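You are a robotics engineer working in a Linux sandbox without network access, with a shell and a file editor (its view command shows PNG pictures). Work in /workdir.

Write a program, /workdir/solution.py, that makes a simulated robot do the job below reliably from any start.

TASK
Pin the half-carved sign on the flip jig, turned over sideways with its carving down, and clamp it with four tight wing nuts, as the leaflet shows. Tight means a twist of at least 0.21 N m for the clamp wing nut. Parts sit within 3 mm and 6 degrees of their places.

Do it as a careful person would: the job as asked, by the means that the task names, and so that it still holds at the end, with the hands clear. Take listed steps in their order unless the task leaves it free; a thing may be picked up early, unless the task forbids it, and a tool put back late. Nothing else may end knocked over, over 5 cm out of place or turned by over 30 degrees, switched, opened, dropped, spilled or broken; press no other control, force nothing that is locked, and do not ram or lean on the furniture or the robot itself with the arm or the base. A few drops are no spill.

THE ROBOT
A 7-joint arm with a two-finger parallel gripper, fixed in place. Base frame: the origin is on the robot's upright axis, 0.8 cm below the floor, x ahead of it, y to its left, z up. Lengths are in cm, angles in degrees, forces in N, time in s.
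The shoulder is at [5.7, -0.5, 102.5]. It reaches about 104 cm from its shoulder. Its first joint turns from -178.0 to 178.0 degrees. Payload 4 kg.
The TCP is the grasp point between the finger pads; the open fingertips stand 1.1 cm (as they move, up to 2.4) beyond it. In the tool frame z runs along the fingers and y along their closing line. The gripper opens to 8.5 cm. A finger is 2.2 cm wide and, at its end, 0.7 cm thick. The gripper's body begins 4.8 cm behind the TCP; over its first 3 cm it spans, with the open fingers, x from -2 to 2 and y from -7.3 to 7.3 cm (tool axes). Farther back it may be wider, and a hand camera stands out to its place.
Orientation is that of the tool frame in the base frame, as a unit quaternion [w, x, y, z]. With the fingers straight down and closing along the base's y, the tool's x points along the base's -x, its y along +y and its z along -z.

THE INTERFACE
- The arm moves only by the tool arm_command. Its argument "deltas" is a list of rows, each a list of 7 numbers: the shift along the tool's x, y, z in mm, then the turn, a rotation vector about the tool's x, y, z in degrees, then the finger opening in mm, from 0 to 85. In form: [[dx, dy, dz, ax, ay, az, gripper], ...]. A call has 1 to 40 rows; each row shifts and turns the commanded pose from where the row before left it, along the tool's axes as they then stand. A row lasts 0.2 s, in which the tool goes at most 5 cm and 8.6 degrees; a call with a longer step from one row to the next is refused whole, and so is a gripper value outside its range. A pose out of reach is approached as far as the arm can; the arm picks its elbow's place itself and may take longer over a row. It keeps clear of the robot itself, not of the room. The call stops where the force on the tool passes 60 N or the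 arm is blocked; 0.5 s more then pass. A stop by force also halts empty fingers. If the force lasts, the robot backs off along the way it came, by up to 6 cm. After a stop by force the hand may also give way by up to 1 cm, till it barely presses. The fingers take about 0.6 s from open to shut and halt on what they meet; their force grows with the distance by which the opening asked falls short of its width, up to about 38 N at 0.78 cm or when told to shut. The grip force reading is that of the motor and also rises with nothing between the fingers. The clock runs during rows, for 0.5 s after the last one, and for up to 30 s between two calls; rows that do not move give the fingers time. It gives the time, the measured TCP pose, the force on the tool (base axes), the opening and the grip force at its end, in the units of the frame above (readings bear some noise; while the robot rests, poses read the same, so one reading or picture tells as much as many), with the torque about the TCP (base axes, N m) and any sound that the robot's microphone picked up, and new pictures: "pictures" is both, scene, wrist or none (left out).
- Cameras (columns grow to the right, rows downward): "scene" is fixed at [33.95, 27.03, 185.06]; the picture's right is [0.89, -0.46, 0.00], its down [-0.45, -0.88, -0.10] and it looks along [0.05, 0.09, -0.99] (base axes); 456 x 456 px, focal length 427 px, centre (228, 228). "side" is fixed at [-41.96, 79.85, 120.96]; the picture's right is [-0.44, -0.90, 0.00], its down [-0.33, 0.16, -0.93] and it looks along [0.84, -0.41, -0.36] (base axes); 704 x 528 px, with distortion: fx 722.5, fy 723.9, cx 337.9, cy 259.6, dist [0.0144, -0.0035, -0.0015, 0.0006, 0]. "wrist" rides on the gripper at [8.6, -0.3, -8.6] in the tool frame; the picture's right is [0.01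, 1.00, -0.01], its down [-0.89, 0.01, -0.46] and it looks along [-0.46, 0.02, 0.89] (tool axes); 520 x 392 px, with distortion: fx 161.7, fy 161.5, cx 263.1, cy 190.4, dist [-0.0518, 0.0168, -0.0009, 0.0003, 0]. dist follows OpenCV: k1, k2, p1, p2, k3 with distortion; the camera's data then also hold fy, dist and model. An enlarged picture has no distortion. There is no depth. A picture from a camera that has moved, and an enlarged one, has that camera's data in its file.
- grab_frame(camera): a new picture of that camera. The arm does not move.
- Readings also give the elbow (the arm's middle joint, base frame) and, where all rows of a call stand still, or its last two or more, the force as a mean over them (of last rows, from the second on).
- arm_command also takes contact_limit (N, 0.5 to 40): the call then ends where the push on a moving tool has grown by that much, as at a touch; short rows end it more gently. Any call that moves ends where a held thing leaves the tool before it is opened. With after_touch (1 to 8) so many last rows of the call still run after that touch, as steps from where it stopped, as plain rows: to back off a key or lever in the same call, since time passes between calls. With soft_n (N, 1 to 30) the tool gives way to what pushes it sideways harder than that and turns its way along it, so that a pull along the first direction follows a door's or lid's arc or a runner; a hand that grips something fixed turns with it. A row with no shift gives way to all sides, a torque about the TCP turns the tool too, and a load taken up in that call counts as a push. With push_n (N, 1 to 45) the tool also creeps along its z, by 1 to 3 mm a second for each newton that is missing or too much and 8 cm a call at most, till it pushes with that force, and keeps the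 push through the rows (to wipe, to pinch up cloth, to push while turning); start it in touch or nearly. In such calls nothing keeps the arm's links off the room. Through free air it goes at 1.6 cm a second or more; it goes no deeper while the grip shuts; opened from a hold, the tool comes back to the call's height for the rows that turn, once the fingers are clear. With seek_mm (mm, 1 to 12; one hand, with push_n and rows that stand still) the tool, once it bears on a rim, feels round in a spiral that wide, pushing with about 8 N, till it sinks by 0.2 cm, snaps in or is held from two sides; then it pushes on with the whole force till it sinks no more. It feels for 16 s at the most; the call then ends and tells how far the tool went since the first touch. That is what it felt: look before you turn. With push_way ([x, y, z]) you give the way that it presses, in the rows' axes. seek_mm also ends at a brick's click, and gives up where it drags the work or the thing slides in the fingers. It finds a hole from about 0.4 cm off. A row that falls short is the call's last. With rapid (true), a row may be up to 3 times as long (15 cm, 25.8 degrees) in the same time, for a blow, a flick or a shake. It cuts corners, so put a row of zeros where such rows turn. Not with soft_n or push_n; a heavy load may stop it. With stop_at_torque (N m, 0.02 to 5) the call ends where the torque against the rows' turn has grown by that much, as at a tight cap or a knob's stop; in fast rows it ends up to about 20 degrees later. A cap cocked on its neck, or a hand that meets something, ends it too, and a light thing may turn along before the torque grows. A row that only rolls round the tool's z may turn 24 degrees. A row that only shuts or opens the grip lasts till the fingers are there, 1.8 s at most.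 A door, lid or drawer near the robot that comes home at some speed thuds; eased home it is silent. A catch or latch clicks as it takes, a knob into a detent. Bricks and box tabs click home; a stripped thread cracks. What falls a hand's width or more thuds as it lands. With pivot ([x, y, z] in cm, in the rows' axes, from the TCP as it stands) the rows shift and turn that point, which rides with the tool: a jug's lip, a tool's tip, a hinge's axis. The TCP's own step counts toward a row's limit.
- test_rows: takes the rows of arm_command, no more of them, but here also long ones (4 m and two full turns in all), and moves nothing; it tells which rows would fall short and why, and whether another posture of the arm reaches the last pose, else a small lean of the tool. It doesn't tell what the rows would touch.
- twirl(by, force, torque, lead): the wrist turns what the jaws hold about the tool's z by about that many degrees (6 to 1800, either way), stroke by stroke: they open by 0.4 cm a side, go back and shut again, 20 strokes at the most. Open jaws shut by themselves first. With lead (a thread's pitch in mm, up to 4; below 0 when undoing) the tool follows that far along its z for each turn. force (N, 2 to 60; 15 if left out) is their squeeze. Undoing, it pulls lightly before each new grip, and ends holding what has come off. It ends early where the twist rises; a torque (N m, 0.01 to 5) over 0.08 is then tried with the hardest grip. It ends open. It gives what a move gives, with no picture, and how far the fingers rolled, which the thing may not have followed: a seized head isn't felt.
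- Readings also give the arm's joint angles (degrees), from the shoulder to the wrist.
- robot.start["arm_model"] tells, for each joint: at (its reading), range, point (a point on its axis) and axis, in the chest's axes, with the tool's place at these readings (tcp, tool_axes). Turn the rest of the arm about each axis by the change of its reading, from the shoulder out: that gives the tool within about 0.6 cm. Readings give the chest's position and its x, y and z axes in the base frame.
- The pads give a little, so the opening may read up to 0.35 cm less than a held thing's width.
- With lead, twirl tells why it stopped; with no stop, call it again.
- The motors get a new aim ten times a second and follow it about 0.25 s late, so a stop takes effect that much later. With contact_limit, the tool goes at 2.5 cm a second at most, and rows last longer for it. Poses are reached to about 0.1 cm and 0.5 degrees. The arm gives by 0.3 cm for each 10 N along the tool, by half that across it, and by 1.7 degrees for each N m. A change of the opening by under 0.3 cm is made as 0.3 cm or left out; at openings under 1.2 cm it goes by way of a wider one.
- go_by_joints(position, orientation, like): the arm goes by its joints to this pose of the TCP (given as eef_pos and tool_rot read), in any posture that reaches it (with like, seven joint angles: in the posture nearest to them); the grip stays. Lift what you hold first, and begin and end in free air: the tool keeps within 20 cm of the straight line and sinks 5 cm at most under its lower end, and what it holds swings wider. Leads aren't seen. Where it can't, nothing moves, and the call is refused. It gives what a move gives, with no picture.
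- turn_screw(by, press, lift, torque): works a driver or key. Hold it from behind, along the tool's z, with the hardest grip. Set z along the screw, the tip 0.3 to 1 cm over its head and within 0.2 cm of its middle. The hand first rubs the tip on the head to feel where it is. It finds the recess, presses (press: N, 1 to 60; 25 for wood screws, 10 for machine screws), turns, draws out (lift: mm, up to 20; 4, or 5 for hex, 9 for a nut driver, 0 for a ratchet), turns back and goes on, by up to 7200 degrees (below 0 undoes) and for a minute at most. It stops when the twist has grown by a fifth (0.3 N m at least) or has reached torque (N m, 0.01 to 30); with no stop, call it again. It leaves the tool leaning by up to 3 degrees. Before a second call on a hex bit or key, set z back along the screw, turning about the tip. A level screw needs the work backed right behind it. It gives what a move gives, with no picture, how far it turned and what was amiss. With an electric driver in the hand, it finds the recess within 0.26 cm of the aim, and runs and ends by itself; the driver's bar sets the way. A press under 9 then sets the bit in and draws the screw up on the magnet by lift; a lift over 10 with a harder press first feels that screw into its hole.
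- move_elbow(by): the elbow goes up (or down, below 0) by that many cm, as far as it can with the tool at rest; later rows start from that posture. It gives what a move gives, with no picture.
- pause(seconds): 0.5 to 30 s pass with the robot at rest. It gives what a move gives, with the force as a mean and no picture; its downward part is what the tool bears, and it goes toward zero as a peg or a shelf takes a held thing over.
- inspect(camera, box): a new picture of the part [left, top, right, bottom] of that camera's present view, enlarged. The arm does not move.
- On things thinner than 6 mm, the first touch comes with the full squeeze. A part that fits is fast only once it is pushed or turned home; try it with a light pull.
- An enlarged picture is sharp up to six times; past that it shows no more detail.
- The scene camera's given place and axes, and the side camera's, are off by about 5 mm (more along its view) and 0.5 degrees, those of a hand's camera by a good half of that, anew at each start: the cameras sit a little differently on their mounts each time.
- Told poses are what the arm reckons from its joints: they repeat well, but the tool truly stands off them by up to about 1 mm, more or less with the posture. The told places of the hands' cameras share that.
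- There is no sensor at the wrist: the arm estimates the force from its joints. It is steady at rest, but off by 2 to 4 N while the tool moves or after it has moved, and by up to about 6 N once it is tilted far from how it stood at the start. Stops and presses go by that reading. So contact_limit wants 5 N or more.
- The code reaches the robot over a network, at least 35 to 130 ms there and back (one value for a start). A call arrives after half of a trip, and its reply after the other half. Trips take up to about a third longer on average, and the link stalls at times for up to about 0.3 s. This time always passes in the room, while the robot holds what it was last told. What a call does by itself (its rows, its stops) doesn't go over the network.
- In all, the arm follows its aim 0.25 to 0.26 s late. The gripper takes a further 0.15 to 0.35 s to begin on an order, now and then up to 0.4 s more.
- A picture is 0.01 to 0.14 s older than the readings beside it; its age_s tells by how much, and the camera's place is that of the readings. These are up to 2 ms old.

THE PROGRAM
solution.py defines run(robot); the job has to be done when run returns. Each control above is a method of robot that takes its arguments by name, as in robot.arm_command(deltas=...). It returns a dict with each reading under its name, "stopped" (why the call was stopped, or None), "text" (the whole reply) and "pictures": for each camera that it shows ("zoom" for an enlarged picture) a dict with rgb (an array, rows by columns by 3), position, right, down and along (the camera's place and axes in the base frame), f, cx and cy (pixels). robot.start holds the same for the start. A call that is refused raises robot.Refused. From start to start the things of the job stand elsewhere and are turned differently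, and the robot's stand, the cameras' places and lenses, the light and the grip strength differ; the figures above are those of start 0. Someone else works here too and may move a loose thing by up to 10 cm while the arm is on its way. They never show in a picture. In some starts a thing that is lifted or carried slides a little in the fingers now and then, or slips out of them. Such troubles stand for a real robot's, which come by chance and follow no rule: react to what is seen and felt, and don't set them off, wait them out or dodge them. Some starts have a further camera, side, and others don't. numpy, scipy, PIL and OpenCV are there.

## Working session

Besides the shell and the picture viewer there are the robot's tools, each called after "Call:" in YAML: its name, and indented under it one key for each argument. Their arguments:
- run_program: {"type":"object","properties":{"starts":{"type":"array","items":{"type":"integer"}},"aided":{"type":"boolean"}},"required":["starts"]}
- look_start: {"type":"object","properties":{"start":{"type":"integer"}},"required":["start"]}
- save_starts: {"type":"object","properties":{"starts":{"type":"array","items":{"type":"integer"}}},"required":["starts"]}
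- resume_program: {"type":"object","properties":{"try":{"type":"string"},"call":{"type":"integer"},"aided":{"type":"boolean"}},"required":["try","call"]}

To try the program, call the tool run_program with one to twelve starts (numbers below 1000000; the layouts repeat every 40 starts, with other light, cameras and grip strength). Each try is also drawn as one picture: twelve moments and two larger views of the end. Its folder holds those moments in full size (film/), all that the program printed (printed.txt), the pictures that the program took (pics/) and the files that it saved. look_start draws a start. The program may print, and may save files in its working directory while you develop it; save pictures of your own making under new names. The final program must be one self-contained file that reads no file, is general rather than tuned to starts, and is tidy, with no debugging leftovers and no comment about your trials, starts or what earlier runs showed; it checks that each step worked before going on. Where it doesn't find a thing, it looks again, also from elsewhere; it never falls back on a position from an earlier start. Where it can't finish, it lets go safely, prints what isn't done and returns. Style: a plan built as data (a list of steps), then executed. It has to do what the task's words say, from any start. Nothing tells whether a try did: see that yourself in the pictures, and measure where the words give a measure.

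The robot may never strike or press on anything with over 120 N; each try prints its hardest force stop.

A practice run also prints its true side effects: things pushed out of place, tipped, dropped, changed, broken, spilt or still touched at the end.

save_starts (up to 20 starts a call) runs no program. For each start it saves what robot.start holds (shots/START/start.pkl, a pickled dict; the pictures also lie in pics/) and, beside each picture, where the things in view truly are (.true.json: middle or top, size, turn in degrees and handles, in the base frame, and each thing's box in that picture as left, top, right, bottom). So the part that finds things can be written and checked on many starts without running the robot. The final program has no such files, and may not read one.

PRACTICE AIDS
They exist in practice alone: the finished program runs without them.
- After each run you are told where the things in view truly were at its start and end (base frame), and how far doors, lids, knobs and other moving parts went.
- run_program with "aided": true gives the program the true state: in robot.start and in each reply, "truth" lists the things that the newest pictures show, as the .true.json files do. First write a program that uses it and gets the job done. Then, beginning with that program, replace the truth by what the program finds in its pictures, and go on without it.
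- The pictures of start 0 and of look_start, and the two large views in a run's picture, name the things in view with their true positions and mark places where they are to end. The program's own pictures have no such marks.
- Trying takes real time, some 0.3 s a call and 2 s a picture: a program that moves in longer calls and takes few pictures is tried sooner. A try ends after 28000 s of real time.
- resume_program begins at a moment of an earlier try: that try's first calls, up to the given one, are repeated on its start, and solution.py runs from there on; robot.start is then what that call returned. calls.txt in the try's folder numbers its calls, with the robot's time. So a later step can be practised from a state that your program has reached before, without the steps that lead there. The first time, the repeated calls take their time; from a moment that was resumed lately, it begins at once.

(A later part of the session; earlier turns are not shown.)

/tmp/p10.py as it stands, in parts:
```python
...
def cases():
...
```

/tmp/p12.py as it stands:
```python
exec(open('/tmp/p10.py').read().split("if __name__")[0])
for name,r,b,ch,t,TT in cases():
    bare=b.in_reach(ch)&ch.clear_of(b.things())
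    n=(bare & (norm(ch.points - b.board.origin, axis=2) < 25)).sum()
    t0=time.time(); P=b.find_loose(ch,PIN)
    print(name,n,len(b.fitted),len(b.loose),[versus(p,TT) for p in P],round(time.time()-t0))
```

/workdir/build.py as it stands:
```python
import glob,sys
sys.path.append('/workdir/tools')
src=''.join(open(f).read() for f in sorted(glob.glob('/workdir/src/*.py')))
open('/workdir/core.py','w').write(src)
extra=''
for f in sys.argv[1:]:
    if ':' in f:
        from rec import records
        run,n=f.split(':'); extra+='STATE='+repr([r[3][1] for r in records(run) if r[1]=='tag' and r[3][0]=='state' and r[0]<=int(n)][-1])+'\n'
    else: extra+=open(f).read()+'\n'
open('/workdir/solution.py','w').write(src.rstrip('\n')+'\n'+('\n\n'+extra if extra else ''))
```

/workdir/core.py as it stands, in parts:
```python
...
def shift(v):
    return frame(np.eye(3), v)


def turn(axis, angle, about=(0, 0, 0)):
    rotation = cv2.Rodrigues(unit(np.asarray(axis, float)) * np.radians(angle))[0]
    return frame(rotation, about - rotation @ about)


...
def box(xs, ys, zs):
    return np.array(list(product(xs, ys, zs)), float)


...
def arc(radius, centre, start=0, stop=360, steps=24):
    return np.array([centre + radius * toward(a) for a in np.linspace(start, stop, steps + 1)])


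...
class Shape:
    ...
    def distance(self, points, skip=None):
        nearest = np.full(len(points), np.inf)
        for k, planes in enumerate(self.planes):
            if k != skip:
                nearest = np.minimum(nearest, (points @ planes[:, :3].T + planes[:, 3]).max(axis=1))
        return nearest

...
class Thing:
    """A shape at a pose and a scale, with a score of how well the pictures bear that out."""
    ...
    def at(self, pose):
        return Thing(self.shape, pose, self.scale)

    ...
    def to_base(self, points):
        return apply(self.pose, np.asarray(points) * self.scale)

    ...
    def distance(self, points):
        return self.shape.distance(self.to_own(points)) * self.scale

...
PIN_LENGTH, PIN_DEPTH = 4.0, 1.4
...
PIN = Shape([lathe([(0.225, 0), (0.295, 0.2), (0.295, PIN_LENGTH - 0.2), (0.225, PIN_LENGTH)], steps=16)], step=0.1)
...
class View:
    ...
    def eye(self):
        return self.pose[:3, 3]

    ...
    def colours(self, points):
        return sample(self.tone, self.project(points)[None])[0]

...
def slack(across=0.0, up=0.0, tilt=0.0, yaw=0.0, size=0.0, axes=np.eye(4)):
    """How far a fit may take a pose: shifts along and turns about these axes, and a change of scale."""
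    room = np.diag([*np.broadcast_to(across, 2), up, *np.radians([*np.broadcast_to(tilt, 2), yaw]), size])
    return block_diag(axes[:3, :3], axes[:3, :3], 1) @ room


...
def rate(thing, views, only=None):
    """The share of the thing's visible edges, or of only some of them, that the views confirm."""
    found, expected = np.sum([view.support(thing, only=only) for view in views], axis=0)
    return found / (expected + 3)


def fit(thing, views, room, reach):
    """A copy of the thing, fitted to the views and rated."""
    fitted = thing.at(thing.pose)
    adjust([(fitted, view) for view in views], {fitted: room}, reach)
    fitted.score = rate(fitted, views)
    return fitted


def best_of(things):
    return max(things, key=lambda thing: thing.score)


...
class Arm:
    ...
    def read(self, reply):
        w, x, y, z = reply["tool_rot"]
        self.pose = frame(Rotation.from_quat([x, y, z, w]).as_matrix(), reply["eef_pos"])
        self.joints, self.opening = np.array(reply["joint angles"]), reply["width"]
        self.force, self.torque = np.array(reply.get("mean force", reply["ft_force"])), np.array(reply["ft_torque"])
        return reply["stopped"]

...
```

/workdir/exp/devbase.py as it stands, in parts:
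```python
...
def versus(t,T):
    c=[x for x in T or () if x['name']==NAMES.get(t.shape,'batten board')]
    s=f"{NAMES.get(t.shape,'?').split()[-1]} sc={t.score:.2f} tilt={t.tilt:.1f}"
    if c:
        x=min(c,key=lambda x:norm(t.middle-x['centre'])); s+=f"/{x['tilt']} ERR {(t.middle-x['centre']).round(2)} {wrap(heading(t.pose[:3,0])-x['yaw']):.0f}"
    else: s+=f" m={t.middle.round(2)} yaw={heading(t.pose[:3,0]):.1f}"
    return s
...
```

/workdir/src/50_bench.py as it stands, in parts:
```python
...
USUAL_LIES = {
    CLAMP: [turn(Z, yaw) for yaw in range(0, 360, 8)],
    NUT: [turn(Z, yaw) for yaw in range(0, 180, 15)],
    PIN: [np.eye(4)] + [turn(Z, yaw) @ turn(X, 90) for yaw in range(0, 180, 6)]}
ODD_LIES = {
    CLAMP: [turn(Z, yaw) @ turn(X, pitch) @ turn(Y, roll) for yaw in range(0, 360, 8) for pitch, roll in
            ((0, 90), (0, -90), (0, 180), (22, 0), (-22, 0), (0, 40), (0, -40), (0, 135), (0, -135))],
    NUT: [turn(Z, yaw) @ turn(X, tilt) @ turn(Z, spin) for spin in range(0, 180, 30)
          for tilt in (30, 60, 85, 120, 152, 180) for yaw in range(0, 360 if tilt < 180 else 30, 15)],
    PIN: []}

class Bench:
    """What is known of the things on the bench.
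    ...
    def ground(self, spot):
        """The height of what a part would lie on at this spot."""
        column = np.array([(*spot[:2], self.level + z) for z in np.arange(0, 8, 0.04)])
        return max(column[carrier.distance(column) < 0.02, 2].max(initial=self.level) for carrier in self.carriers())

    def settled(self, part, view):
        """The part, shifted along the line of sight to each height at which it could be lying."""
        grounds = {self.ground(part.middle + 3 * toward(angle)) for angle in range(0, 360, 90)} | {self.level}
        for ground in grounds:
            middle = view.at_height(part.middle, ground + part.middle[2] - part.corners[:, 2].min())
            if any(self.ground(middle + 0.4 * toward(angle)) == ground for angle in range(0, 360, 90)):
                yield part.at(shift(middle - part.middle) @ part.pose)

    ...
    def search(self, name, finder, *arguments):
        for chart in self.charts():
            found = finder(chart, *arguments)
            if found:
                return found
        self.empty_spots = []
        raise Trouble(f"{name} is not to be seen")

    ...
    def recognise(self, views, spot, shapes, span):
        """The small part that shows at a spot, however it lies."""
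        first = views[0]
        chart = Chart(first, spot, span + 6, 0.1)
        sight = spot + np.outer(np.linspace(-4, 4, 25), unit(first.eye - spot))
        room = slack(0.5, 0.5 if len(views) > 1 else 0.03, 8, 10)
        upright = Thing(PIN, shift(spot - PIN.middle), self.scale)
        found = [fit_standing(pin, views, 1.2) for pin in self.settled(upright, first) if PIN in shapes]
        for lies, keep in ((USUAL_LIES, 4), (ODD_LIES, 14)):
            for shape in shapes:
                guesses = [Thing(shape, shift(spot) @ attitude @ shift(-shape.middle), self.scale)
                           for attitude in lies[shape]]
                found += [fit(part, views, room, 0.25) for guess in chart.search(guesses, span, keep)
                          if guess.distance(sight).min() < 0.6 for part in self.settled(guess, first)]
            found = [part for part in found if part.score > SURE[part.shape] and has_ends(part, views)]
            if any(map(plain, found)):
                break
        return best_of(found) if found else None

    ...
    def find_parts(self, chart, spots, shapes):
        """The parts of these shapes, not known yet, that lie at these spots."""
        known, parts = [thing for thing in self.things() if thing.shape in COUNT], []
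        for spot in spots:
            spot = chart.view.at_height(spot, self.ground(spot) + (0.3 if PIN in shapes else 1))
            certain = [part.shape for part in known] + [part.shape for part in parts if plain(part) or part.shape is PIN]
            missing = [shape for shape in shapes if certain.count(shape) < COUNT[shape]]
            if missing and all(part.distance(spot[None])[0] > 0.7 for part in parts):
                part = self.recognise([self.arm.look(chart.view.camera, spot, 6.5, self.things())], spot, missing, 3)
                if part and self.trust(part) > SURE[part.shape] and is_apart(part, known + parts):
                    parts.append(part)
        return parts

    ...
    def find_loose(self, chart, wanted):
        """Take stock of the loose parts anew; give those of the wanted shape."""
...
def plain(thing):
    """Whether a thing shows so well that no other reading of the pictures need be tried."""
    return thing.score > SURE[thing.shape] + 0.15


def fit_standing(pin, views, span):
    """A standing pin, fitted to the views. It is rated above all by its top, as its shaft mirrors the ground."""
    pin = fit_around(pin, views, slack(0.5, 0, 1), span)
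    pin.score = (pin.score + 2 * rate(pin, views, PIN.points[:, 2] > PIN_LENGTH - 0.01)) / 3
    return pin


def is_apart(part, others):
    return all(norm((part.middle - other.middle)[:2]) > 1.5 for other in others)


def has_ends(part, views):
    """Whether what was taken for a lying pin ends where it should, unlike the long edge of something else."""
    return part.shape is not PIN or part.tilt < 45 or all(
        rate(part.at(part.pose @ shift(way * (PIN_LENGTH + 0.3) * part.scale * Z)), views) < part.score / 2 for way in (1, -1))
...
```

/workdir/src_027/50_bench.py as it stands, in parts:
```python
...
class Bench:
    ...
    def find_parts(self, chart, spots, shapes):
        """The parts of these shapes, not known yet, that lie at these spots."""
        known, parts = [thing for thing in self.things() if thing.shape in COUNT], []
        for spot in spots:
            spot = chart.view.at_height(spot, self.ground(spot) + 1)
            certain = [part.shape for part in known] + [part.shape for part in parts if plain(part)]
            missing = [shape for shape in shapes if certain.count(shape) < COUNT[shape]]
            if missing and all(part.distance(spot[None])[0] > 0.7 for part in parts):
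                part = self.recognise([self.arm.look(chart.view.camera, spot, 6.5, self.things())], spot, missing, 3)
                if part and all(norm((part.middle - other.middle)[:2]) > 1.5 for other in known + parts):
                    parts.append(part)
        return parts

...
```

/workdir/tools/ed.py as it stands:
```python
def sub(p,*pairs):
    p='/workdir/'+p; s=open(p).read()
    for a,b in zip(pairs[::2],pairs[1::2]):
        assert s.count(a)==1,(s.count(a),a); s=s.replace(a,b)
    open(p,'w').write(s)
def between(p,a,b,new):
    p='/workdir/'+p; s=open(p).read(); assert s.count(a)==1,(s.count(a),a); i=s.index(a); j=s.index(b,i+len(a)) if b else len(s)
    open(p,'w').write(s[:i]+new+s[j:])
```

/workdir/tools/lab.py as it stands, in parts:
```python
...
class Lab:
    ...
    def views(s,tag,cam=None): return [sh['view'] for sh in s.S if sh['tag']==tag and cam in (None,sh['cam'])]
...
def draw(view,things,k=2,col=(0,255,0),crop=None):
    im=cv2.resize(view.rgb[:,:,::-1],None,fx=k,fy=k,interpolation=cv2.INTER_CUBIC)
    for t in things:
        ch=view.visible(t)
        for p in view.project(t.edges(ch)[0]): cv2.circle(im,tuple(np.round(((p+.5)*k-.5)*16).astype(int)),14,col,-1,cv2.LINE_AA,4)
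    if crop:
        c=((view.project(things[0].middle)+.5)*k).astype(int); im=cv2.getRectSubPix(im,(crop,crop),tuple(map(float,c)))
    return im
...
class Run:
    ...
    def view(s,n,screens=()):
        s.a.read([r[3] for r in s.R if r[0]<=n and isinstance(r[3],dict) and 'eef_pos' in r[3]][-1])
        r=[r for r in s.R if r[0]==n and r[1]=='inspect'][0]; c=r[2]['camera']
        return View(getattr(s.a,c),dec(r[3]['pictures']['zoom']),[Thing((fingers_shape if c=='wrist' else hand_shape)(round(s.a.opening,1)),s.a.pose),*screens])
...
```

View /workdir/view/m.png

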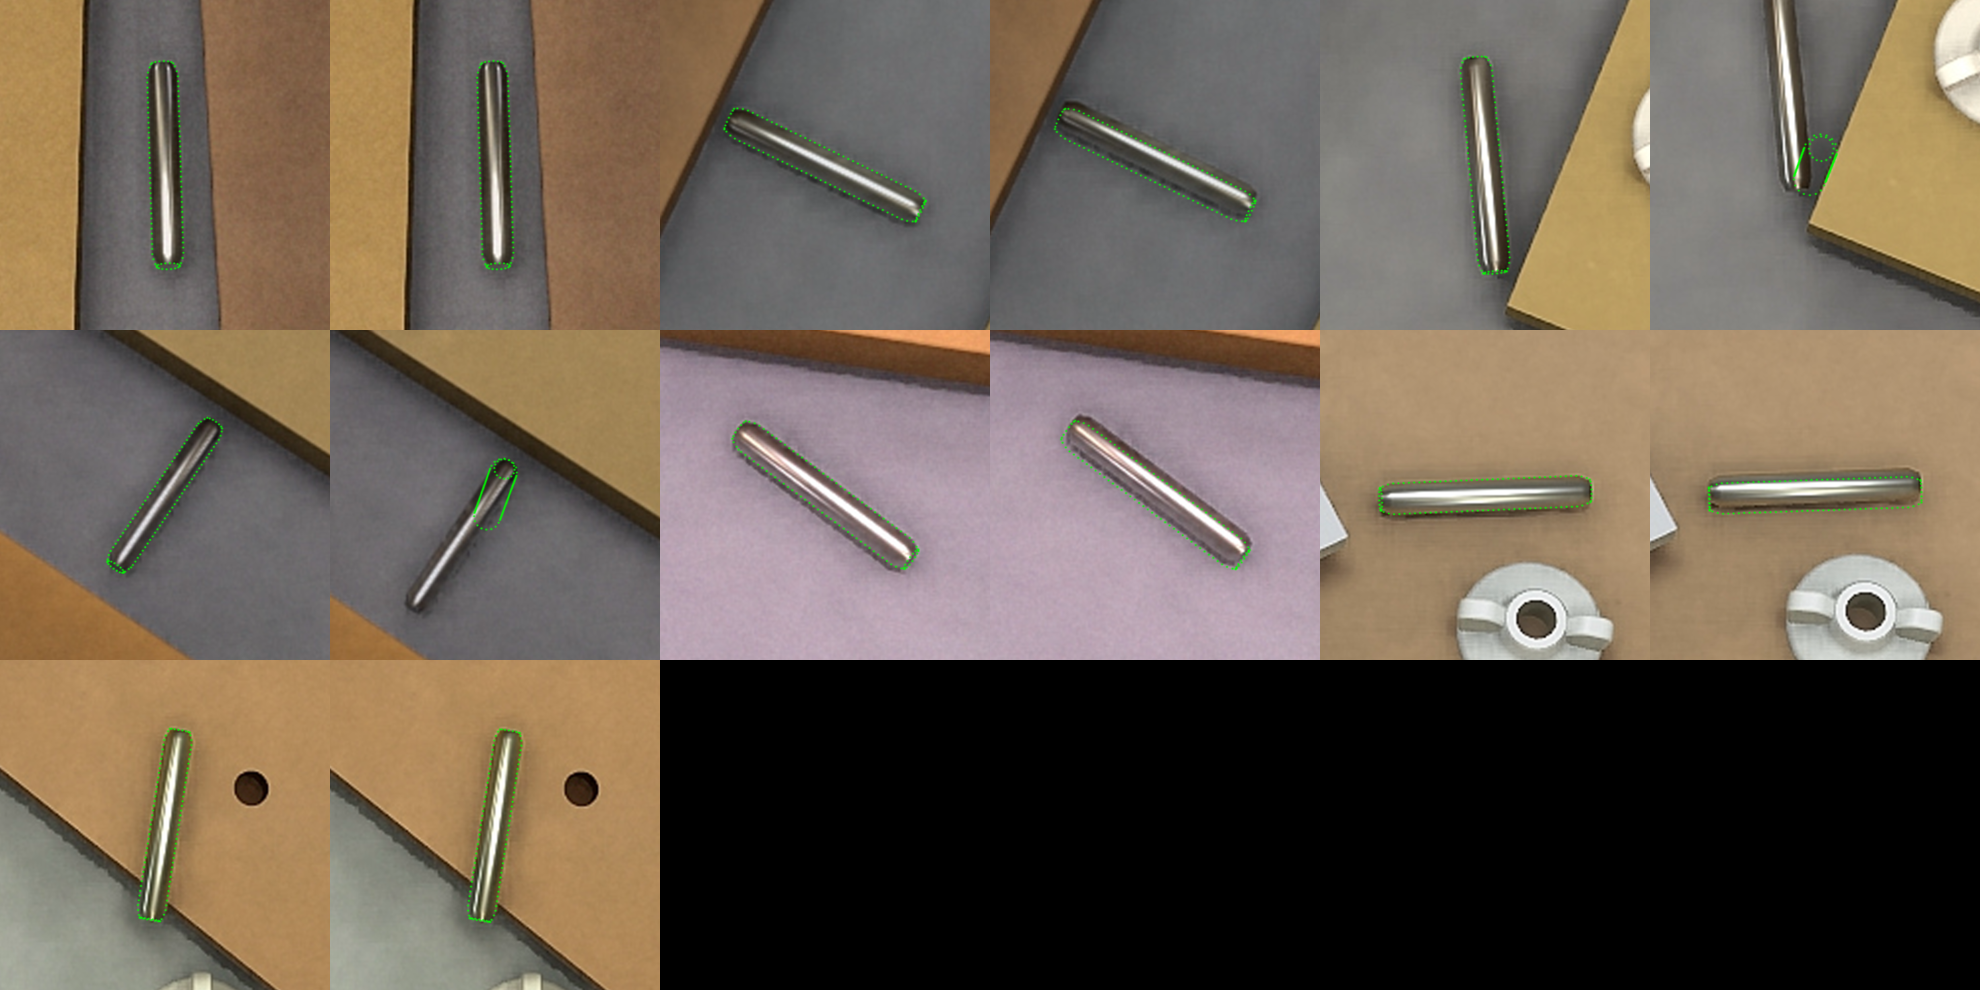

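```bash
cd /workdir && python3 - <<'E'
import sys; sys.path.insert(0,'tools')
from ed import *
sub('src/50_bench.py','''        upright = Thing(PIN, shift(spot - PIN.middle), self.scale)
        found = [fit_standing(pin, views, 1.2) for pin in self.settled(upright, first) if PIN in shapes]
        for lies, keep in ((USUAL_LIES, 4), (ODD_LIES, 14)):
            for shape in shapes:
                guesses = [Thing(shape, shift(spot) @ attitude @ shift(-shape.middle), self.scale)
                           for attitude in lies[shape]]
                found += [fit(part, views, room, 0.25) for guess in chart.search(guesses, span, keep)
                          if guess.distance(sight).min() < 0.6 for part in self.settled(guess, first)]
''','''        upright = Thing(PIN, shift(spot - PIN.middle), self.scale)
        found = [fit_standing(pin, views, 1.2) for pin in self.settled(upright, first) if PIN in shapes]
        for lies, keep in ((USUAL_LIES, 4), (ODD_LIES, 18)):
            for shape in shapes:
                guesses = [Thing(shape, shift(spot) @ attitude @ shift(-shape.middle), self.scale)
                           for attitude in lies[shape]]
                found += [(fit_around if shape is PIN else fit)(part, views, room, 0.25)
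                          for guess in chart.search(guesses, span, keep)
                          if guess.distance(sight).min() < 0.6 for part in self.settled(guess, first)]
''',
'''    PIN: [np.eye(4)] + [turn(Z, yaw) @ turn(X, 90) for yaw in range(0, 180, 6)]}''','''    PIN: []}''',
'''else 30, 15)],
    PIN: []}''','''else 30, 15)],
    PIN: [turn(Z, yaw) @ turn(X, 90) for yaw in range(0, 180, 6)]}''',
'''    pin.score = (pin.score + 2 * rate(pin, views, PIN.points[:, 2] > PIN_LENGTH - 0.01)) / 3
''','''    top = pin.to_base(PIN_LENGTH * Z)
    is_hole = all(np.median(view.colours(arc(1, top))) - np.median(view.colours(arc(0.1, top))) > 0.8 for view in views)
    pin.score = 0.0 if is_hole else (pin.score + 2 * rate(pin, views, PIN.points[:, 2] > PIN_LENGTH - 0.01)) / 3
''',
'''if plain(part) or part.shape is PIN]''','''if plain(part)]''',
'''            if missing and all(part.distance(spot[None])[0] > 0.7 for part in parts):
''','''            if missing and all(part.distance(spot[None])[0] > 0.7 for part in parts if plain(part)):
''',
''' and is_apart(part, known + parts):
''',''' and is_apart(part, known + list(filter(plain, parts))):
''')
E
python3 /tmp/p12.py
```

```text
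030_start8 6896 0 10 ['pin sc=0.71 tilt=0.8/0 ERR [ 0.01  0.02 -0.07] -28', 'pin sc=0.76 tilt=0.6/0 ERR [-0.02 -0.05  0.02] 30'] 6
030_start52 5801 1 9 ['pin sc=0.70 tilt=90.3/0 ERR [-18.58  12.39  -3.62] -141'] 24
030_start11 5201 1 9 ['pin sc=0.64 tilt=2.4/0 ERR [-0.01 -0.07  0.06] -165'] 13
030_start47 7943 1 8 ['pin sc=0.71 tilt=90.2/1 ERR [-18.77  -8.97  -3.72] -153'] 15
030_start13 4747 0 10 ['pin sc=0.67 tilt=0.4/0 ERR [ 0.01 -0.09 -0.02] -39', 'pin sc=0.88 tilt=86.5/90 ERR [-0.03 -0.1   0.09] -179'] 2
030_start1 5689 0 10 ['pin sc=0.76 tilt=0.2/0 ERR [ 0.07 -0.06 -0.15] 4', 'pin sc=0.73 tilt=90.8/90 ERR [-25.53   5.27   1.89] 2'] 13
030_start5 4908 0 10 ['pin sc=0.71 tilt=0.3/0 ERR [-0.01 -0.01 -0.12] -91', 'pin sc=0.71 tilt=0.3/0 ERR [-0.07  0.12 -0.05] -56'] 8
030_start50 5137 0 10 ['pin sc=0.78 tilt=0.4/0 ERR [-0.08 -0.07 -0.08] -164', 'pin sc=0.83 tilt=0.5/0 ERR [-0.03  0.   -0.07] -49'] 4
030_start2 5463 1 9 ['pin sc=0.84 tilt=90.8/90 ERR [ 0.01  0.11 -0.06] 0'] 5
030_start6 6493 1 9 ['pin sc=0.80 tilt=0.2/0 ERR [0.01 0.08 0.04] 61'] 2
030_start18 6103 0 10 ['pin sc=0.67 tilt=0.1/0 ERR [ 0.1  -0.03 -0.08] -84', 'pin sc=0.79 tilt=89.7/90 ERR [ 0.09 -0.03 -0.02] 179'] 3
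028_start15 5724 1 9 ['pin sc=0.70 tilt=1.0/0 ERR [-0.   -0.05 -0.11] -85'] 2
028_start5 4932 0 10 ['pin sc=0.73 tilt=0.3/0 ERR [ 0.13 -0.14 -0.2 ] 89', 'pin sc=0.71 tilt=0.3/0 ERR [-0.09  0.05 -0.09] -57'] 3
028_start50 5128 0 10 ['pin sc=0.79 tilt=0.3/0 ERR [-0.    0.08  0.02] 16', 'pin sc=0.82 tilt=0.7/0 ERR [0.01 0.01 0.03] -48'] 5
028_start4 4823 0 10 ['pin sc=0.70 tilt=0.2/0 ERR [ 0.01 -0.14 -0.02] 106', 'pin sc=0.77 tilt=0.2/0 ERR [ 0.08 -0.13 -0.02] -2'] 5
028_start14 5471 1 9 ['pin sc=0.80 tilt=91.1/90 ERR [ 0.08  0.1  -0.1 ] 0'] 2
028_start11 5185 0 10 ['pin sc=0.74 tilt=0.1/0 ERR [0.07 0.04 0.02] -6', 'pin sc=0.79 tilt=87.1/90 ERR [0.07 0.07 0.09] -1'] 10
028_start47 7891 1 8 ['pin sc=0.77 tilt=89.9/90 ERR [0.11 0.07 0.04] -0'] 9
```

```bash
cd /workdir && cat > /tmp/p14.py <<'E'
exec(open('/tmp/p10.py').read().split("if __name__")[0])
ims=[]
_r=Bench.recognise
def rec(s,views,spot,shapes,span):
    p=_r(s,views,spot,shapes,span)
    if PIN in shapes:
        K[0]+=1
        if p or K[0]<4: print('  ',K[0],spot.round(1),p and versus(p,TT))
        if p: ims.append(cv2.resize(draw(views[0],[p],2,crop=500),(250,250)))
    return p
Bench.recognise=rec
for name,r,b,ch,t,TT in cases():
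    if name not in('030_start52','030_start47','030_start1'): continue
    K=[0]; print(name,t['centre'],b.level); P=b.find_loose(ch,PIN)
    if name=='030_start1': break
while len(ims)%6: ims.append(ims[0]*0)
cv2.imwrite('view/m.png',np.vstack([np.hstack(ims[i:i+6]) for i in range(0,len(ims),6)]))
E
python3 /tmp/p14.py
```

```text
030_start52 [47.3, 14.8, 76.9] 72.98478298580362
   1 [47.5 14.7 75. ] None
   2 [47.9  7.6 75. ] None
   3 [54.6  1.3 75. ] None
   11 [34.2 22.6 79.1] pin sc=0.60 tilt=89.3/0 ERR [-12.92   8.07  -3.59] -141
   40 [30.5 25.7 75.4] pin sc=0.70 tilt=90.3/0 ERR [-18.58  12.39  -3.62] -141
030_start47 [60.4, -4.4, 76.9] 73.43208968541968
   1 [56.9  1.2 75.3] None
   2 [61.2 -5.8 75.3] None
   3 [60.4 -4.3 75.3] pin sc=0.59 tilt=0.5/0 ERR [-0.   -0.05  0.01] -159
   17 [39.8 48.5 73.7] pin sc=0.48 tilt=87.5/1 ERR [-14.05  15.93  -5.51] -101
   25 [37.6 22.4 75.6] pin sc=0.71 tilt=90.2/1 ERR [-18.77  -8.97  -3.72] -153
030_start1 [47.2, 28.6, 74.8] 74.33231166424889
   1 [45.8 29.8 74.6] pin sc=0.55 tilt=91.3/90 ERR [-0.1  -0.13 -0.21] 1
   2 [47.4 28.2 74.6] pin sc=0.54 tilt=90.9/90 ERR [-0.09 -0.13 -0.19] 2
   3 [47.  29.4 74.6] pin sc=0.55 tilt=91.7/90 ERR [-0.09 -0.13 -0.22] 1
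   9 [48.6 27.8 74.6] pin sc=0.55 tilt=91.2/90 ERR [-0.1  -0.14 -0.2 ] 1
   13 [45.9 30.4 76.7] pin sc=0.53 tilt=91.5/90 ERR [-0.14 -0.1  -0.21] -1
   24 [23.9 31.4 80.6] pin sc=0.73 tilt=90.8/90 ERR [-25.53   5.27   1.89] 2
```

View /workdir/view/m.png

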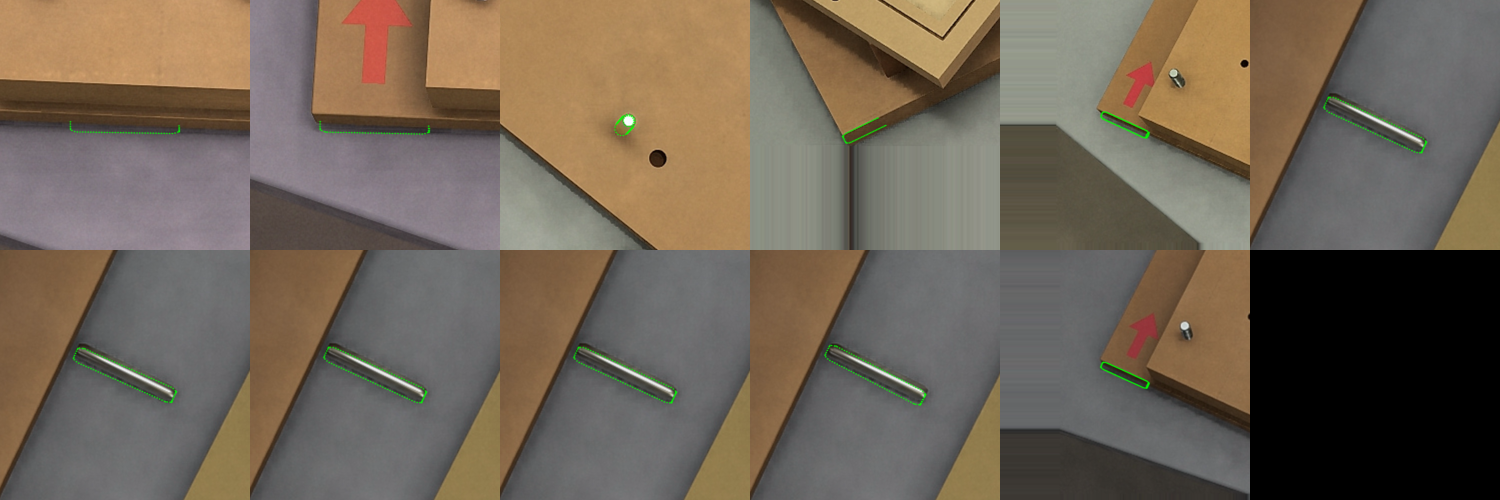

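```bash
cd /workdir && python3 - <<'E'
import sys,re; sys.path.insert(0,'tools')
from ed import *
sub('src/50_bench.py',
'''if plain(part)]''','''if plain(part) or part.shape is PIN]''',
'''for part in parts if plain(part)):
''','''for part in parts):
''',
''' and is_apart(part, known + list(filter(plain, parts))):
''',''' and is_apart(part, known + parts):
''','fit_standing(pin, views, 1.2)','fit_standing(pin, views, 0.9)')
s=open('src/50_bench.py').read()
a=s.index('def fit_standing'); b=s.index('def is_apart(')
s=s[:a]+'''def fit_standing(pin, views, span):
    """A standing pin, fitted to the views. It is rated above all by its top, as its shaft mirrors the ground."""
    def rated(offset):
        found = fit(pin.at(shift(offset) @ pin.pose), views, slack(0.5, 0, 1), 0.2)
        top = found.to_base(PIN_LENGTH * Z)
        is_hole = all(np.median(view.colours(arc(1, top))) - np.median(view.colours(arc(0.1, top))) > 0.8 for view in views)
        found.score = 0.0 if is_hole else (found.score + 2 * rate(found, views, PIN.points[:, 2] > PIN_LENGTH - 0.01)) / 3
        return found

    steps = np.arange(-span, span + 0.1, 0.3)
    return best_of(map(rated, box(steps, steps, [0])))


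'''+s[b:]
open('src/50_bench.py','w').write(s)
E
python3 /tmp/p12.py
```

```text
030_start8 6896 0 10 ['pin sc=0.71 tilt=0.9/0 ERR [ 0.01  0.02 -0.07] -28', 'pin sc=0.76 tilt=0.5/0 ERR [-0.02 -0.05  0.02] 30'] 7
030_start52 5801 1 9 ['pin sc=0.78 tilt=0.1/0 ERR [ 0.12 -0.04 -0.09] 165'] 9
030_start11 5201 1 9 ['pin sc=0.61 tilt=0.3/0 ERR [0.01 0.   0.06] -165'] 10
030_start47 7943 1 8 ['pin sc=0.64 tilt=0.8/0 ERR [ 0.05 -0.03  0.01] -159'] 11
030_start13 4747 0 10 ['pin sc=0.67 tilt=0.4/0 ERR [ 0.01 -0.09 -0.02] -39', 'pin sc=0.88 tilt=86.5/90 ERR [-0.03 -0.1   0.09] -179'] 4
030_start1 5689 0 10 ['pin sc=0.75 tilt=0.2/0 ERR [ 0.07 -0.06 -0.15] 4', 'pin sc=0.55 tilt=91.3/90 ERR [-0.1  -0.13 -0.21] 1'] 5
030_start5 4908 0 10 ['pin sc=0.71 tilt=0.3/0 ERR [-0.01 -0.01 -0.12] -91', 'pin sc=0.71 tilt=0.3/0 ERR [-0.07  0.12 -0.05] -56'] 9
030_start50 5137 0 10 ['pin sc=0.78 tilt=0.4/0 ERR [-0.07 -0.07 -0.08] -164', 'pin sc=0.83 tilt=0.5/0 ERR [-0.03  0.   -0.07] -49'] 5
030_start2 5463 1 9 ['pin sc=0.84 tilt=90.8/90 ERR [ 0.01  0.11 -0.06] 0'] 6
030_start6 6493 1 9 ['pin sc=0.80 tilt=0.3/0 ERR [0.01 0.08 0.04] 61'] 3
030_start18 6103 0 10 ['pin sc=0.67 tilt=0.1/0 ERR [ 0.1  -0.03 -0.08] -84', 'pin sc=0.79 tilt=89.7/90 ERR [ 0.09 -0.03 -0.02] 179'] 4
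028_start15 5724 1 9 ['pin sc=0.71 tilt=0.4/0 ERR [ 0.03 -0.05 -0.11] -85'] 3
028_start5 4932 0 10 ['pin sc=0.73 tilt=0.3/0 ERR [ 0.13 -0.14 -0.2 ] 89', 'pin sc=0.71 tilt=0.3/0 ERR [-0.09  0.05 -0.09] -57'] 5
028_start50 5128 0 10 ['pin sc=0.79 tilt=0.5/0 ERR [-0.    0.08  0.02] 16', 'pin sc=0.82 tilt=0.7/0 ERR [0.01 0.01 0.03] -48'] 6
028_start4 4823 0 10 ['pin sc=0.70 tilt=0.2/0 ERR [ 0.01 -0.14 -0.02] 106', 'pin sc=0.76 tilt=0.1/0 ERR [ 0.07 -0.12 -0.02] -2'] 6
028_start14 5471 1 9 ['pin sc=0.80 tilt=91.1/90 ERR [ 0.08  0.1  -0.1 ] 0'] 4
028_start11 5185 0 10 ['pin sc=0.74 tilt=0.1/0 ERR [0.07 0.04 0.02] -6', 'pin sc=0.79 tilt=87.1/90 ERR [0.07 0.07 0.09] -1'] 11
028_start47 7891 1 8 ['pin sc=0.77 tilt=89.9/90 ERR [0.11 0.07 0.04] -0'] 11
```

```bash
cd /workdir && cat src/70_sign.py
```

```text
# ---------------------------------------------------------------- the sign

def sign_seat(jig):
    return jig.place(SIGN_HALF[2] * Z) @ turn(Y, 180)


def sign_grasps(scale):
    """Tool poses, in the sign's frame, that hold a corner by its faces where it will overhang the jig's riser."""
    grasps = []
    for x, y, up, slant in product((1, -1), (1, -1), (1, -1), (45, 35, 55, 65, 25, 75)):
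        inward = -toward(90 - slant) * (x, y, 0)
        edge = RISER_HALF_WIDTH * scale + 0.35 + PAD_HALF_WIDTH * abs(inward[1])
        tcp = np.array([x * edge, y * 5.2 * scale, 0]) - fingertip(1.2) * inward
        grasps.append((abs(slant - 47) / 15, frame(np.column_stack([np.cross(up * Z, inward), up * Z, inward]), tcp)))
    return grasps


def levered(bench, pose, pitch, tipped=0.0):
    """The tool pose and the opening with which a hand that points down by pitch pinches the sign, while the sign
    is tipped up over its far batten. Pose is the flat grasp of the lying sign; tipped by pitch, it is flat again."""
    thickness, ahead, askew = 2 * SIGN_HALF[2] * bench.scale, pose[:3, 2], np.radians(pitch - tipped)
    hinge, under = np.cross(Z, ahead), pose[:3, 3] - thickness / 2 * Z
    width = (thickness + fingertip(thickness) * np.sin(askew)) / np.cos(askew)
    far = max((corner - under) @ ahead for corner in bench.stand.corners if corner[2] > bench.stand.middle[2])
    pinch = turn(hinge, pitch - tipped, under) @ shift((width - thickness) / 2 * Z) @ pose
    return turn(hinge, tipped, under + far * ahead) @ pinch, width


def backed(pose):
    return pose @ shift(-3.5 * Z)


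def stoop_path(bench, pose):
    """Poses that lead from high up, with the fingers down, to above a more level pose.
    On that way a held sign clears the bench, and its weight doesn't twist it in the fingers."""
    arm = bench.arm
    top = frame((swing(pose[:3, 2], -Z) @ pose)[:3, :3], arm.shoulder + 54 * toward(heading(pose[:3, 3] - arm.shoulder)))
    path = [between(top, pose, share) for share in np.linspace(0, 1, 7)]
    return [arm.drawn_in(shift((bench.safe_height - 18.5 * way[2, 2] - way[2, 3]) * Z) @ way) for way in path]


def path_cost(arm, path):
    """How awkward a path is at its worst; None if the arm can't follow it."""
    postures = []
    for posture in map(arm.posture, path):
        if posture is None or postures and np.abs(posture[0] - postures[-1][0]).max() > 70:
            return None
        postures.append(posture)
    return max(cost for _, cost in postures)


def straighten_up(bench):
    arm = bench.arm
    if arm.pose[2, 2] > -0.85:
        top, *path = stoop_path(bench, arm.aim)
        arm.step(top, 2.5, 6, path[::-1])


def stoop_to(bench, pose):
    top, *path = stoop_path(bench, pose)
    straighten_up(bench)
    bench.arm.travel(top, top[2, 3] - 8)
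    bench.arm.move(pose, 2.5, 6, path)


def stance_at_stand(bench, pose):
    """The cost and the least pitch of the hand with which the sign can be taken or laid down in this flat grasp."""
    for pitch in (6, 12, 18, 26, 34):
        pinch, width = levered(bench, pose, pitch)
        if effort(bench, pinch, width + 1, 0.25, 0.3, bench.sign) is None:
            continue
        flat = levered(bench, pose, pitch, pitch)[0]
        costs = [path_cost(bench.arm, [pinch, end, *stoop_path(bench, end)[::-1]]) for end in (backed(pinch), flat)]
        if None not in costs and bench.clearance(hand_at(backed(pinch), width + 1), bench.sign, 0.3) > 0.25:
            return max(costs) + (pitch / 15) ** 2, pitch
    return np.inf, None


def stance_at_jig(bench, pose):
    """The cost and the least height over its seat at which the sign can be let go from this grasp."""
    cost = path_cost(bench.arm, [pose, backed(pose), *stoop_path(bench, pose)[::-1]])
    for lift in np.linspace(0.1, (PIN_LENGTH - PIN_DEPTH) * bench.scale - 0.45, 7) if cost is not None else ():
        if all(bench.clearance(hand_at(shift(lift * Z) @ way, 2.2), bench.sign, 0.3) > 0.17 for way in (pose, backed(pose))):
            return cost + lift ** 2 + 10 * max(0, lift - 1.6), lift
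    return np.inf, None


def plan_sign(bench):
    """How to take the sign from its battens: the grasp and, if it isn't to go to the jig in that grasp,
    the pose in which to lay it back on the battens so that a better one can follow."""
    sign, grasps = bench.sign, sign_grasps(bench.scale)

    def lying(angle):
        return frame((turn(Z, angle) @ sign.pose)[:3, :3], [*bench.stand.origin[:2], sign.origin[2]]) if angle else sign.pose

    @lru_cache(maxsize=None)
    def at_stand(k, angle):
        return stance_at_stand(bench, lying(angle) @ grasps[k][1])[0]

    @lru_cache(maxsize=None)
    def to_jig(angle):
        return cheapest(at_jig, lambda k: (at_stand(k, angle), k))

    at_jig = [(cost + stance_at_jig(bench, sign_seat(bench.jig) @ grasp)[0], k) for k, (cost, grasp) in enumerate(grasps)]
    if min(at_jig)[0] == np.inf:
        raise Trouble("there is no room to bring the sign to the jig")

    def price(option):
        k, angle = option
        if not angle or at_stand(k, angle) == np.inf:
            return None if angle else (0, option)
        then = np.mean([min(to_jig((angle + off) % 360)[0], 30) for off in (-15, 0, 15)])
        return at_stand(k, angle) + then - min(at_jig)[0], option

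    options = [(to_jig(0)[0], (to_jig(0)[1], 0))]
    options += [(7 + cost + at_stand(k, 0) + min(at_jig)[0], (k, angle))
                for (k, (cost, _)), angle in product(enumerate(grasps), range(15, 360, 15))]
    _, best = cheapest(options, price)
    if best is None:
        raise Trouble("there is no room to take hold of the sign")
    return grasps[best[0]][1], lying(best[1]) if best[1] else None


def sign_views(bench, points, margin=1.5):
    return [bench.arm.look(camera, points, margin) for camera in (bench.arm.scene, bench.arm.wrist)]


def measure_sign(bench, views):
    sign = bench.sign
    guesses = [sign.at(turn(Z, yaw, sign.origin) @ sign.pose) for yaw in (0, -6, 6)]
    sign = best_of(fit_around(guess, views, slack(0.5, 0.3, 0.1, 3), 2) for guess in guesses)
    if rate(sign, views, SIGN.drawn) < SURE[SIGN] - 0.2:
        raise Trouble("the sign is not where it was seen")
    bench.sign = sign


def find_stand(bench, views):
    """The stand under the sign, of which only the rim shows, and that in shadow."""
    foot, height = [*bench.sign.origin[:2], bench.level], bench.sign.corners[:, 2].min() - bench.level
    shapes = [stand_shape(height, *sizes) for sizes in product((1, 0.95, 1.05), repeat=2)]
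    turned = [Thing(shapes[0], standing(foot, yaw)) for yaw in range(0, 180, 3)]
    offsets = box(np.linspace(-4, 4, 25), np.linspace(-4, 4, 25), [0])
    totals = sum(Chart(view.without_shadows(), foot + Z, 16, 0.15, 1.4).matches(turned, offsets) for view in views)
    totals = totals - norm(offsets, axis=1) ** 2 / 2
    yaw, offset = np.unravel_index(totals.argmax(), totals.shape)
    return best_of(fit(Thing(shape, shift(offsets[offset]) @ turned[yaw].pose), views, slack(1, 0, 0, 5), 0.4)
                   for shape in shapes)


def measure_stand(bench):
    """Look under the sign from three sides, and at it from above."""
    arm, sign = bench.arm, bench.sign
    arm.grip(8.5)
    views = [view_from(bench, sign.origin - 3 * Z, [heading(arm.shoulder - sign.origin) + side], 13, 14)
             for side in (70, 0, -70)] + [arm.look(arm.scene, sign.corners, 6)]
    for view in views:
        view.screens[1:] = [bench.jig]
    measure_sign(bench, views)
    for view in views:
        view.screens.append(bench.sign)
    bench.stand = find_stand(bench, views)
    CHECK(bench.sign, bench.stand); checkpoint(bench, 'stand')


def approach_sign(bench):
    """Bring the hand before the corner by which the sign is to be taken; give that plan."""
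    measure_stand(bench)
    sign = bench.sign
    grasp, turned = plan_sign(bench)
    pitch = stance_at_stand(bench, sign.pose @ grasp)[1]
    pinch, width = levered(bench, sign.pose @ grasp, pitch)
    bench.arm.grip(width + 1)
    stoop_to(bench, shift(5 * Z) @ backed(pinch))
    measure_sign(bench, sign_views(bench, sign.corners, 3))
    DEBUG('plan', pitch, turned is None, bench.sign.origin - sign.origin); CHECK(bench.sign)
    if norm(bench.sign.corners - sign.corners, axis=1).max() > 0.9:
        raise Trouble("the sign has been moved")
    return bench.sign.pose @ grasp, pitch, turned


def take_sign(bench):
    """Lift the sign off its battens; give the pose in which it has to be laid back there, if any."""
    arm = bench.arm
    pose, pitch, turned = approach_sign(bench)
    pinch = levered(bench, pose, pitch)[0]
    for goal in (backed(pinch), pinch):
        if not arm.reach(goal):
            arm.step(backed(arm.aim))
            raise Trouble("the hand met something on its way to the sign")
    arm.grip(0)
    DEBUG('pinch', arm.opening, levered(bench, pose, pitch)[1])
    bench.held, bench.sign = bench.sign.at(inv(pose) @ bench.sign.pose), None
    path = [levered(bench, pose, pitch, share * pitch)[0] for share in (0.33, 0.66, 1)]
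    arm.move(shift(3 * Z) @ path[-1], 0.5, via=path)
    check_grip(bench, SIGN)
    return turned


def look_at_sign(bench):
    """Measure how the sign lies in the fingers, and where the jig stands, with both cameras."""
    arm, jig = bench.arm, bench.jig.at(bench.jig.pose)
    check_grip(bench, SIGN)
    sign = bench.held.at(arm.pose @ bench.held.pose)
    over_jig = norm((sign.origin - jig.origin)[:2]) < 8
    views = sign_views(bench, np.vstack([sign.corners, jig.corners]) if over_jig else sign.corners)
    views[1].camera = own = Camera("wrist", arm.wrist.lens, slack(0.15, 0.15, 0.3, 0.3))
    own.fix = arm.wrist.fix
    room, pads = slack(0.5, 0.2, 1, 3), apply(arm.pose, 1.4 * Z)
    found = fit(sign, views, room, 0.35)
    if not plain(found):
        found = best_of([found] + [fit_around(sign.at(turn(Z, angle, pads) @ sign.pose), views, room, 0.8)
                                   for angle in range(-24, 25, 4)])
    if over_jig:
        jig_views = [copy(view) for view in views]
        for view in jig_views:
            view.screens = [*view.screens, found]
        jig = fit_around(jig, jig_views[:1], slack(0.3, 0, 0, 1), 0.6)
        adjust([(found, view) for view in views] + [(jig, view) for view in jig_views],
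               {found: room, jig: slack(0.3, 0, 0, 1), own: own.doubt}, 0.2)
        DEBUG('jig', [rate(jig, [v]) for v in jig_views], jig.origin - bench.jig.origin)
        if rate(jig, jig_views) < SURE[JIG] - 0.2:
            raise Trouble("the jig is not where it was")
        bench.move_jig(jig)
    else:
        adjust([(found, view) for view in views], {found: room, own: own.doubt}, 0.2)
    DEBUG('sign', [rate(found, [v]) for v in views], 'moved', (found.origin - sign.origin) @ arm.pose[:3, :3], turn_vector(sign.pose, found.pose), 'cam', own.fix[:3, 3] - arm.wrist.fix[:3, 3], turn_vector(arm.wrist.fix, own.fix))
    if rate(found, views) < SURE[SIGN] - 0.15:
        raise Trouble("the sign doesn't lie in the fingers as it should")
    bench.held = found.at(inv(arm.pose) @ found.pose)


def release_sign(bench, opening):
    arm = bench.arm
    arm.grip(opening)
    bench.held = None
    arm.step(backed(arm.aim), stride=0.6)
    straighten_up(bench)


def rest_sign(bench, place):
    """Lay the sign back on its battens, in about this pose."""
    arm = bench.arm

    def price(angle):
        lying = place @ turn(Z, angle)
        pose = lying @ inv(bench.held.pose)
        pose = swing(pose[:3, 1], Z * np.sign(pose[2, 1]), pose[:3, 3]) @ pose
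        pose[2, 3] = lying[2, 3]
        cost, pitch = stance_at_stand(bench, pose)
        return cost, (lying, pose, pitch)

    _, best = cheapest([(abs(angle) / 2, angle) for angle in range(-180, 180, 5)], price)
    if best is None:
        raise Trouble("there is no room to lay the sign down")
    lying, pose, pitch = best
    path = [levered(bench, pose, pitch, share * pitch)[0] for share in (1, 0.66, 0.33)]
    stoop_to(bench, shift(2 * Z) @ path[0])
    check_grip(bench, SIGN)
    pinch, width = levered(bench, pose, pitch)
    arm.step(pinch, 0.4, via=path)
    DEBUG('down', arm.opening, width, arm.force)
    bench.sign = bench.held.at(lying)
    release_sign(bench, width + 1)


def thread_sign(bench):
    """Lower the held sign onto the pins and let go of it."""
    arm, pin_tops = bench.arm, (PIN_LENGTH - PIN_DEPTH) * bench.scale
    stoop_to(bench, shift((pin_tops + 1.5) * Z) @ sign_seat(bench.jig) @ inv(bench.held.pose))
    for seek in (0, 2, 3):
        for height in (0.8, 0.3, 0.25):
            look_at_sign(bench)
            pose = sign_seat(bench.jig) @ inv(bench.held.pose)
            arm.settle(shift((pin_tops + height) * Z) @ pose, bench.held.to_base([(*hole, 0) for hole in HOLES]))
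        lift = stance_at_jig(bench, pose)[1] or pin_tops - 0.7
        if seek:
            arm.press(6, seek=seek)
        DEBUG('lift', lift, seek)
        if arm.reach(shift((pose[2, 3] + lift - arm.aim[2, 3]) * Z) @ arm.aim, 0.12):
            bench.fitted[SIGN] = bench.held.at(sign_seat(bench.jig))
            return release_sign(bench, 2.2)
        arm.step(shift((pose[2, 3] + pin_tops + 1.5 - arm.aim[2, 3]) * Z) @ arm.aim, 0.4)
    raise Trouble("the sign doesn't go onto the pins")


def fit_sign(bench):
    """Turn the sign over, put it on the pins and press it down."""
    for _ in range(4):
        if SIGN in bench.fitted:
            return check_sign(bench)
        turned = take_sign(bench)
        look_at_sign(bench)
        CHECK(bench.held.at(bench.arm.pose @ bench.held.pose))
        if turned is None:
            thread_sign(bench)
        else:
            rest_sign(bench, turned)
    raise Trouble("the sign could not be got into a good grip")


def check_sign(bench):
    """See that the sign is on the pins with its arrow the right way, and feel that it lies on the jig."""
    sign = bench.fitted[SIGN]
    view = view_from(bench, sign.origin + 8 * Z, [heading(bench.arm.pose[:3, 0])], 9, but=sign)
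    seen = fit_around(sign, [view], slack(0.5, 1, 1, 2), 1.5)
    DEBUG('on jig', seen.score, rate(seen, [view], SIGN.drawn), seen.origin - sign.origin)
    if rate(seen, [view], SIGN.drawn) < 0.5 or norm((seen.origin - sign.origin)[:2]) > 1.2:
        raise Trouble("the sign doesn't lie on the pins as it should")
    proud = press_home(bench, bench.jig.to_base(2 * SIGN_HALF[2] * Z), PIN_LENGTH - PIN_DEPTH)
    DEBUG('proud', proud)
    if abs(proud) > 0.3:
        raise Trouble("the sign doesn't lie flat on the jig")
```

```bash
cd /workdir && python3 build.py exp/devbase.py && python3 -c "import ast;ast.parse(open('solution.py').read())" && grep -c injected solution.py
```

```text
0
```

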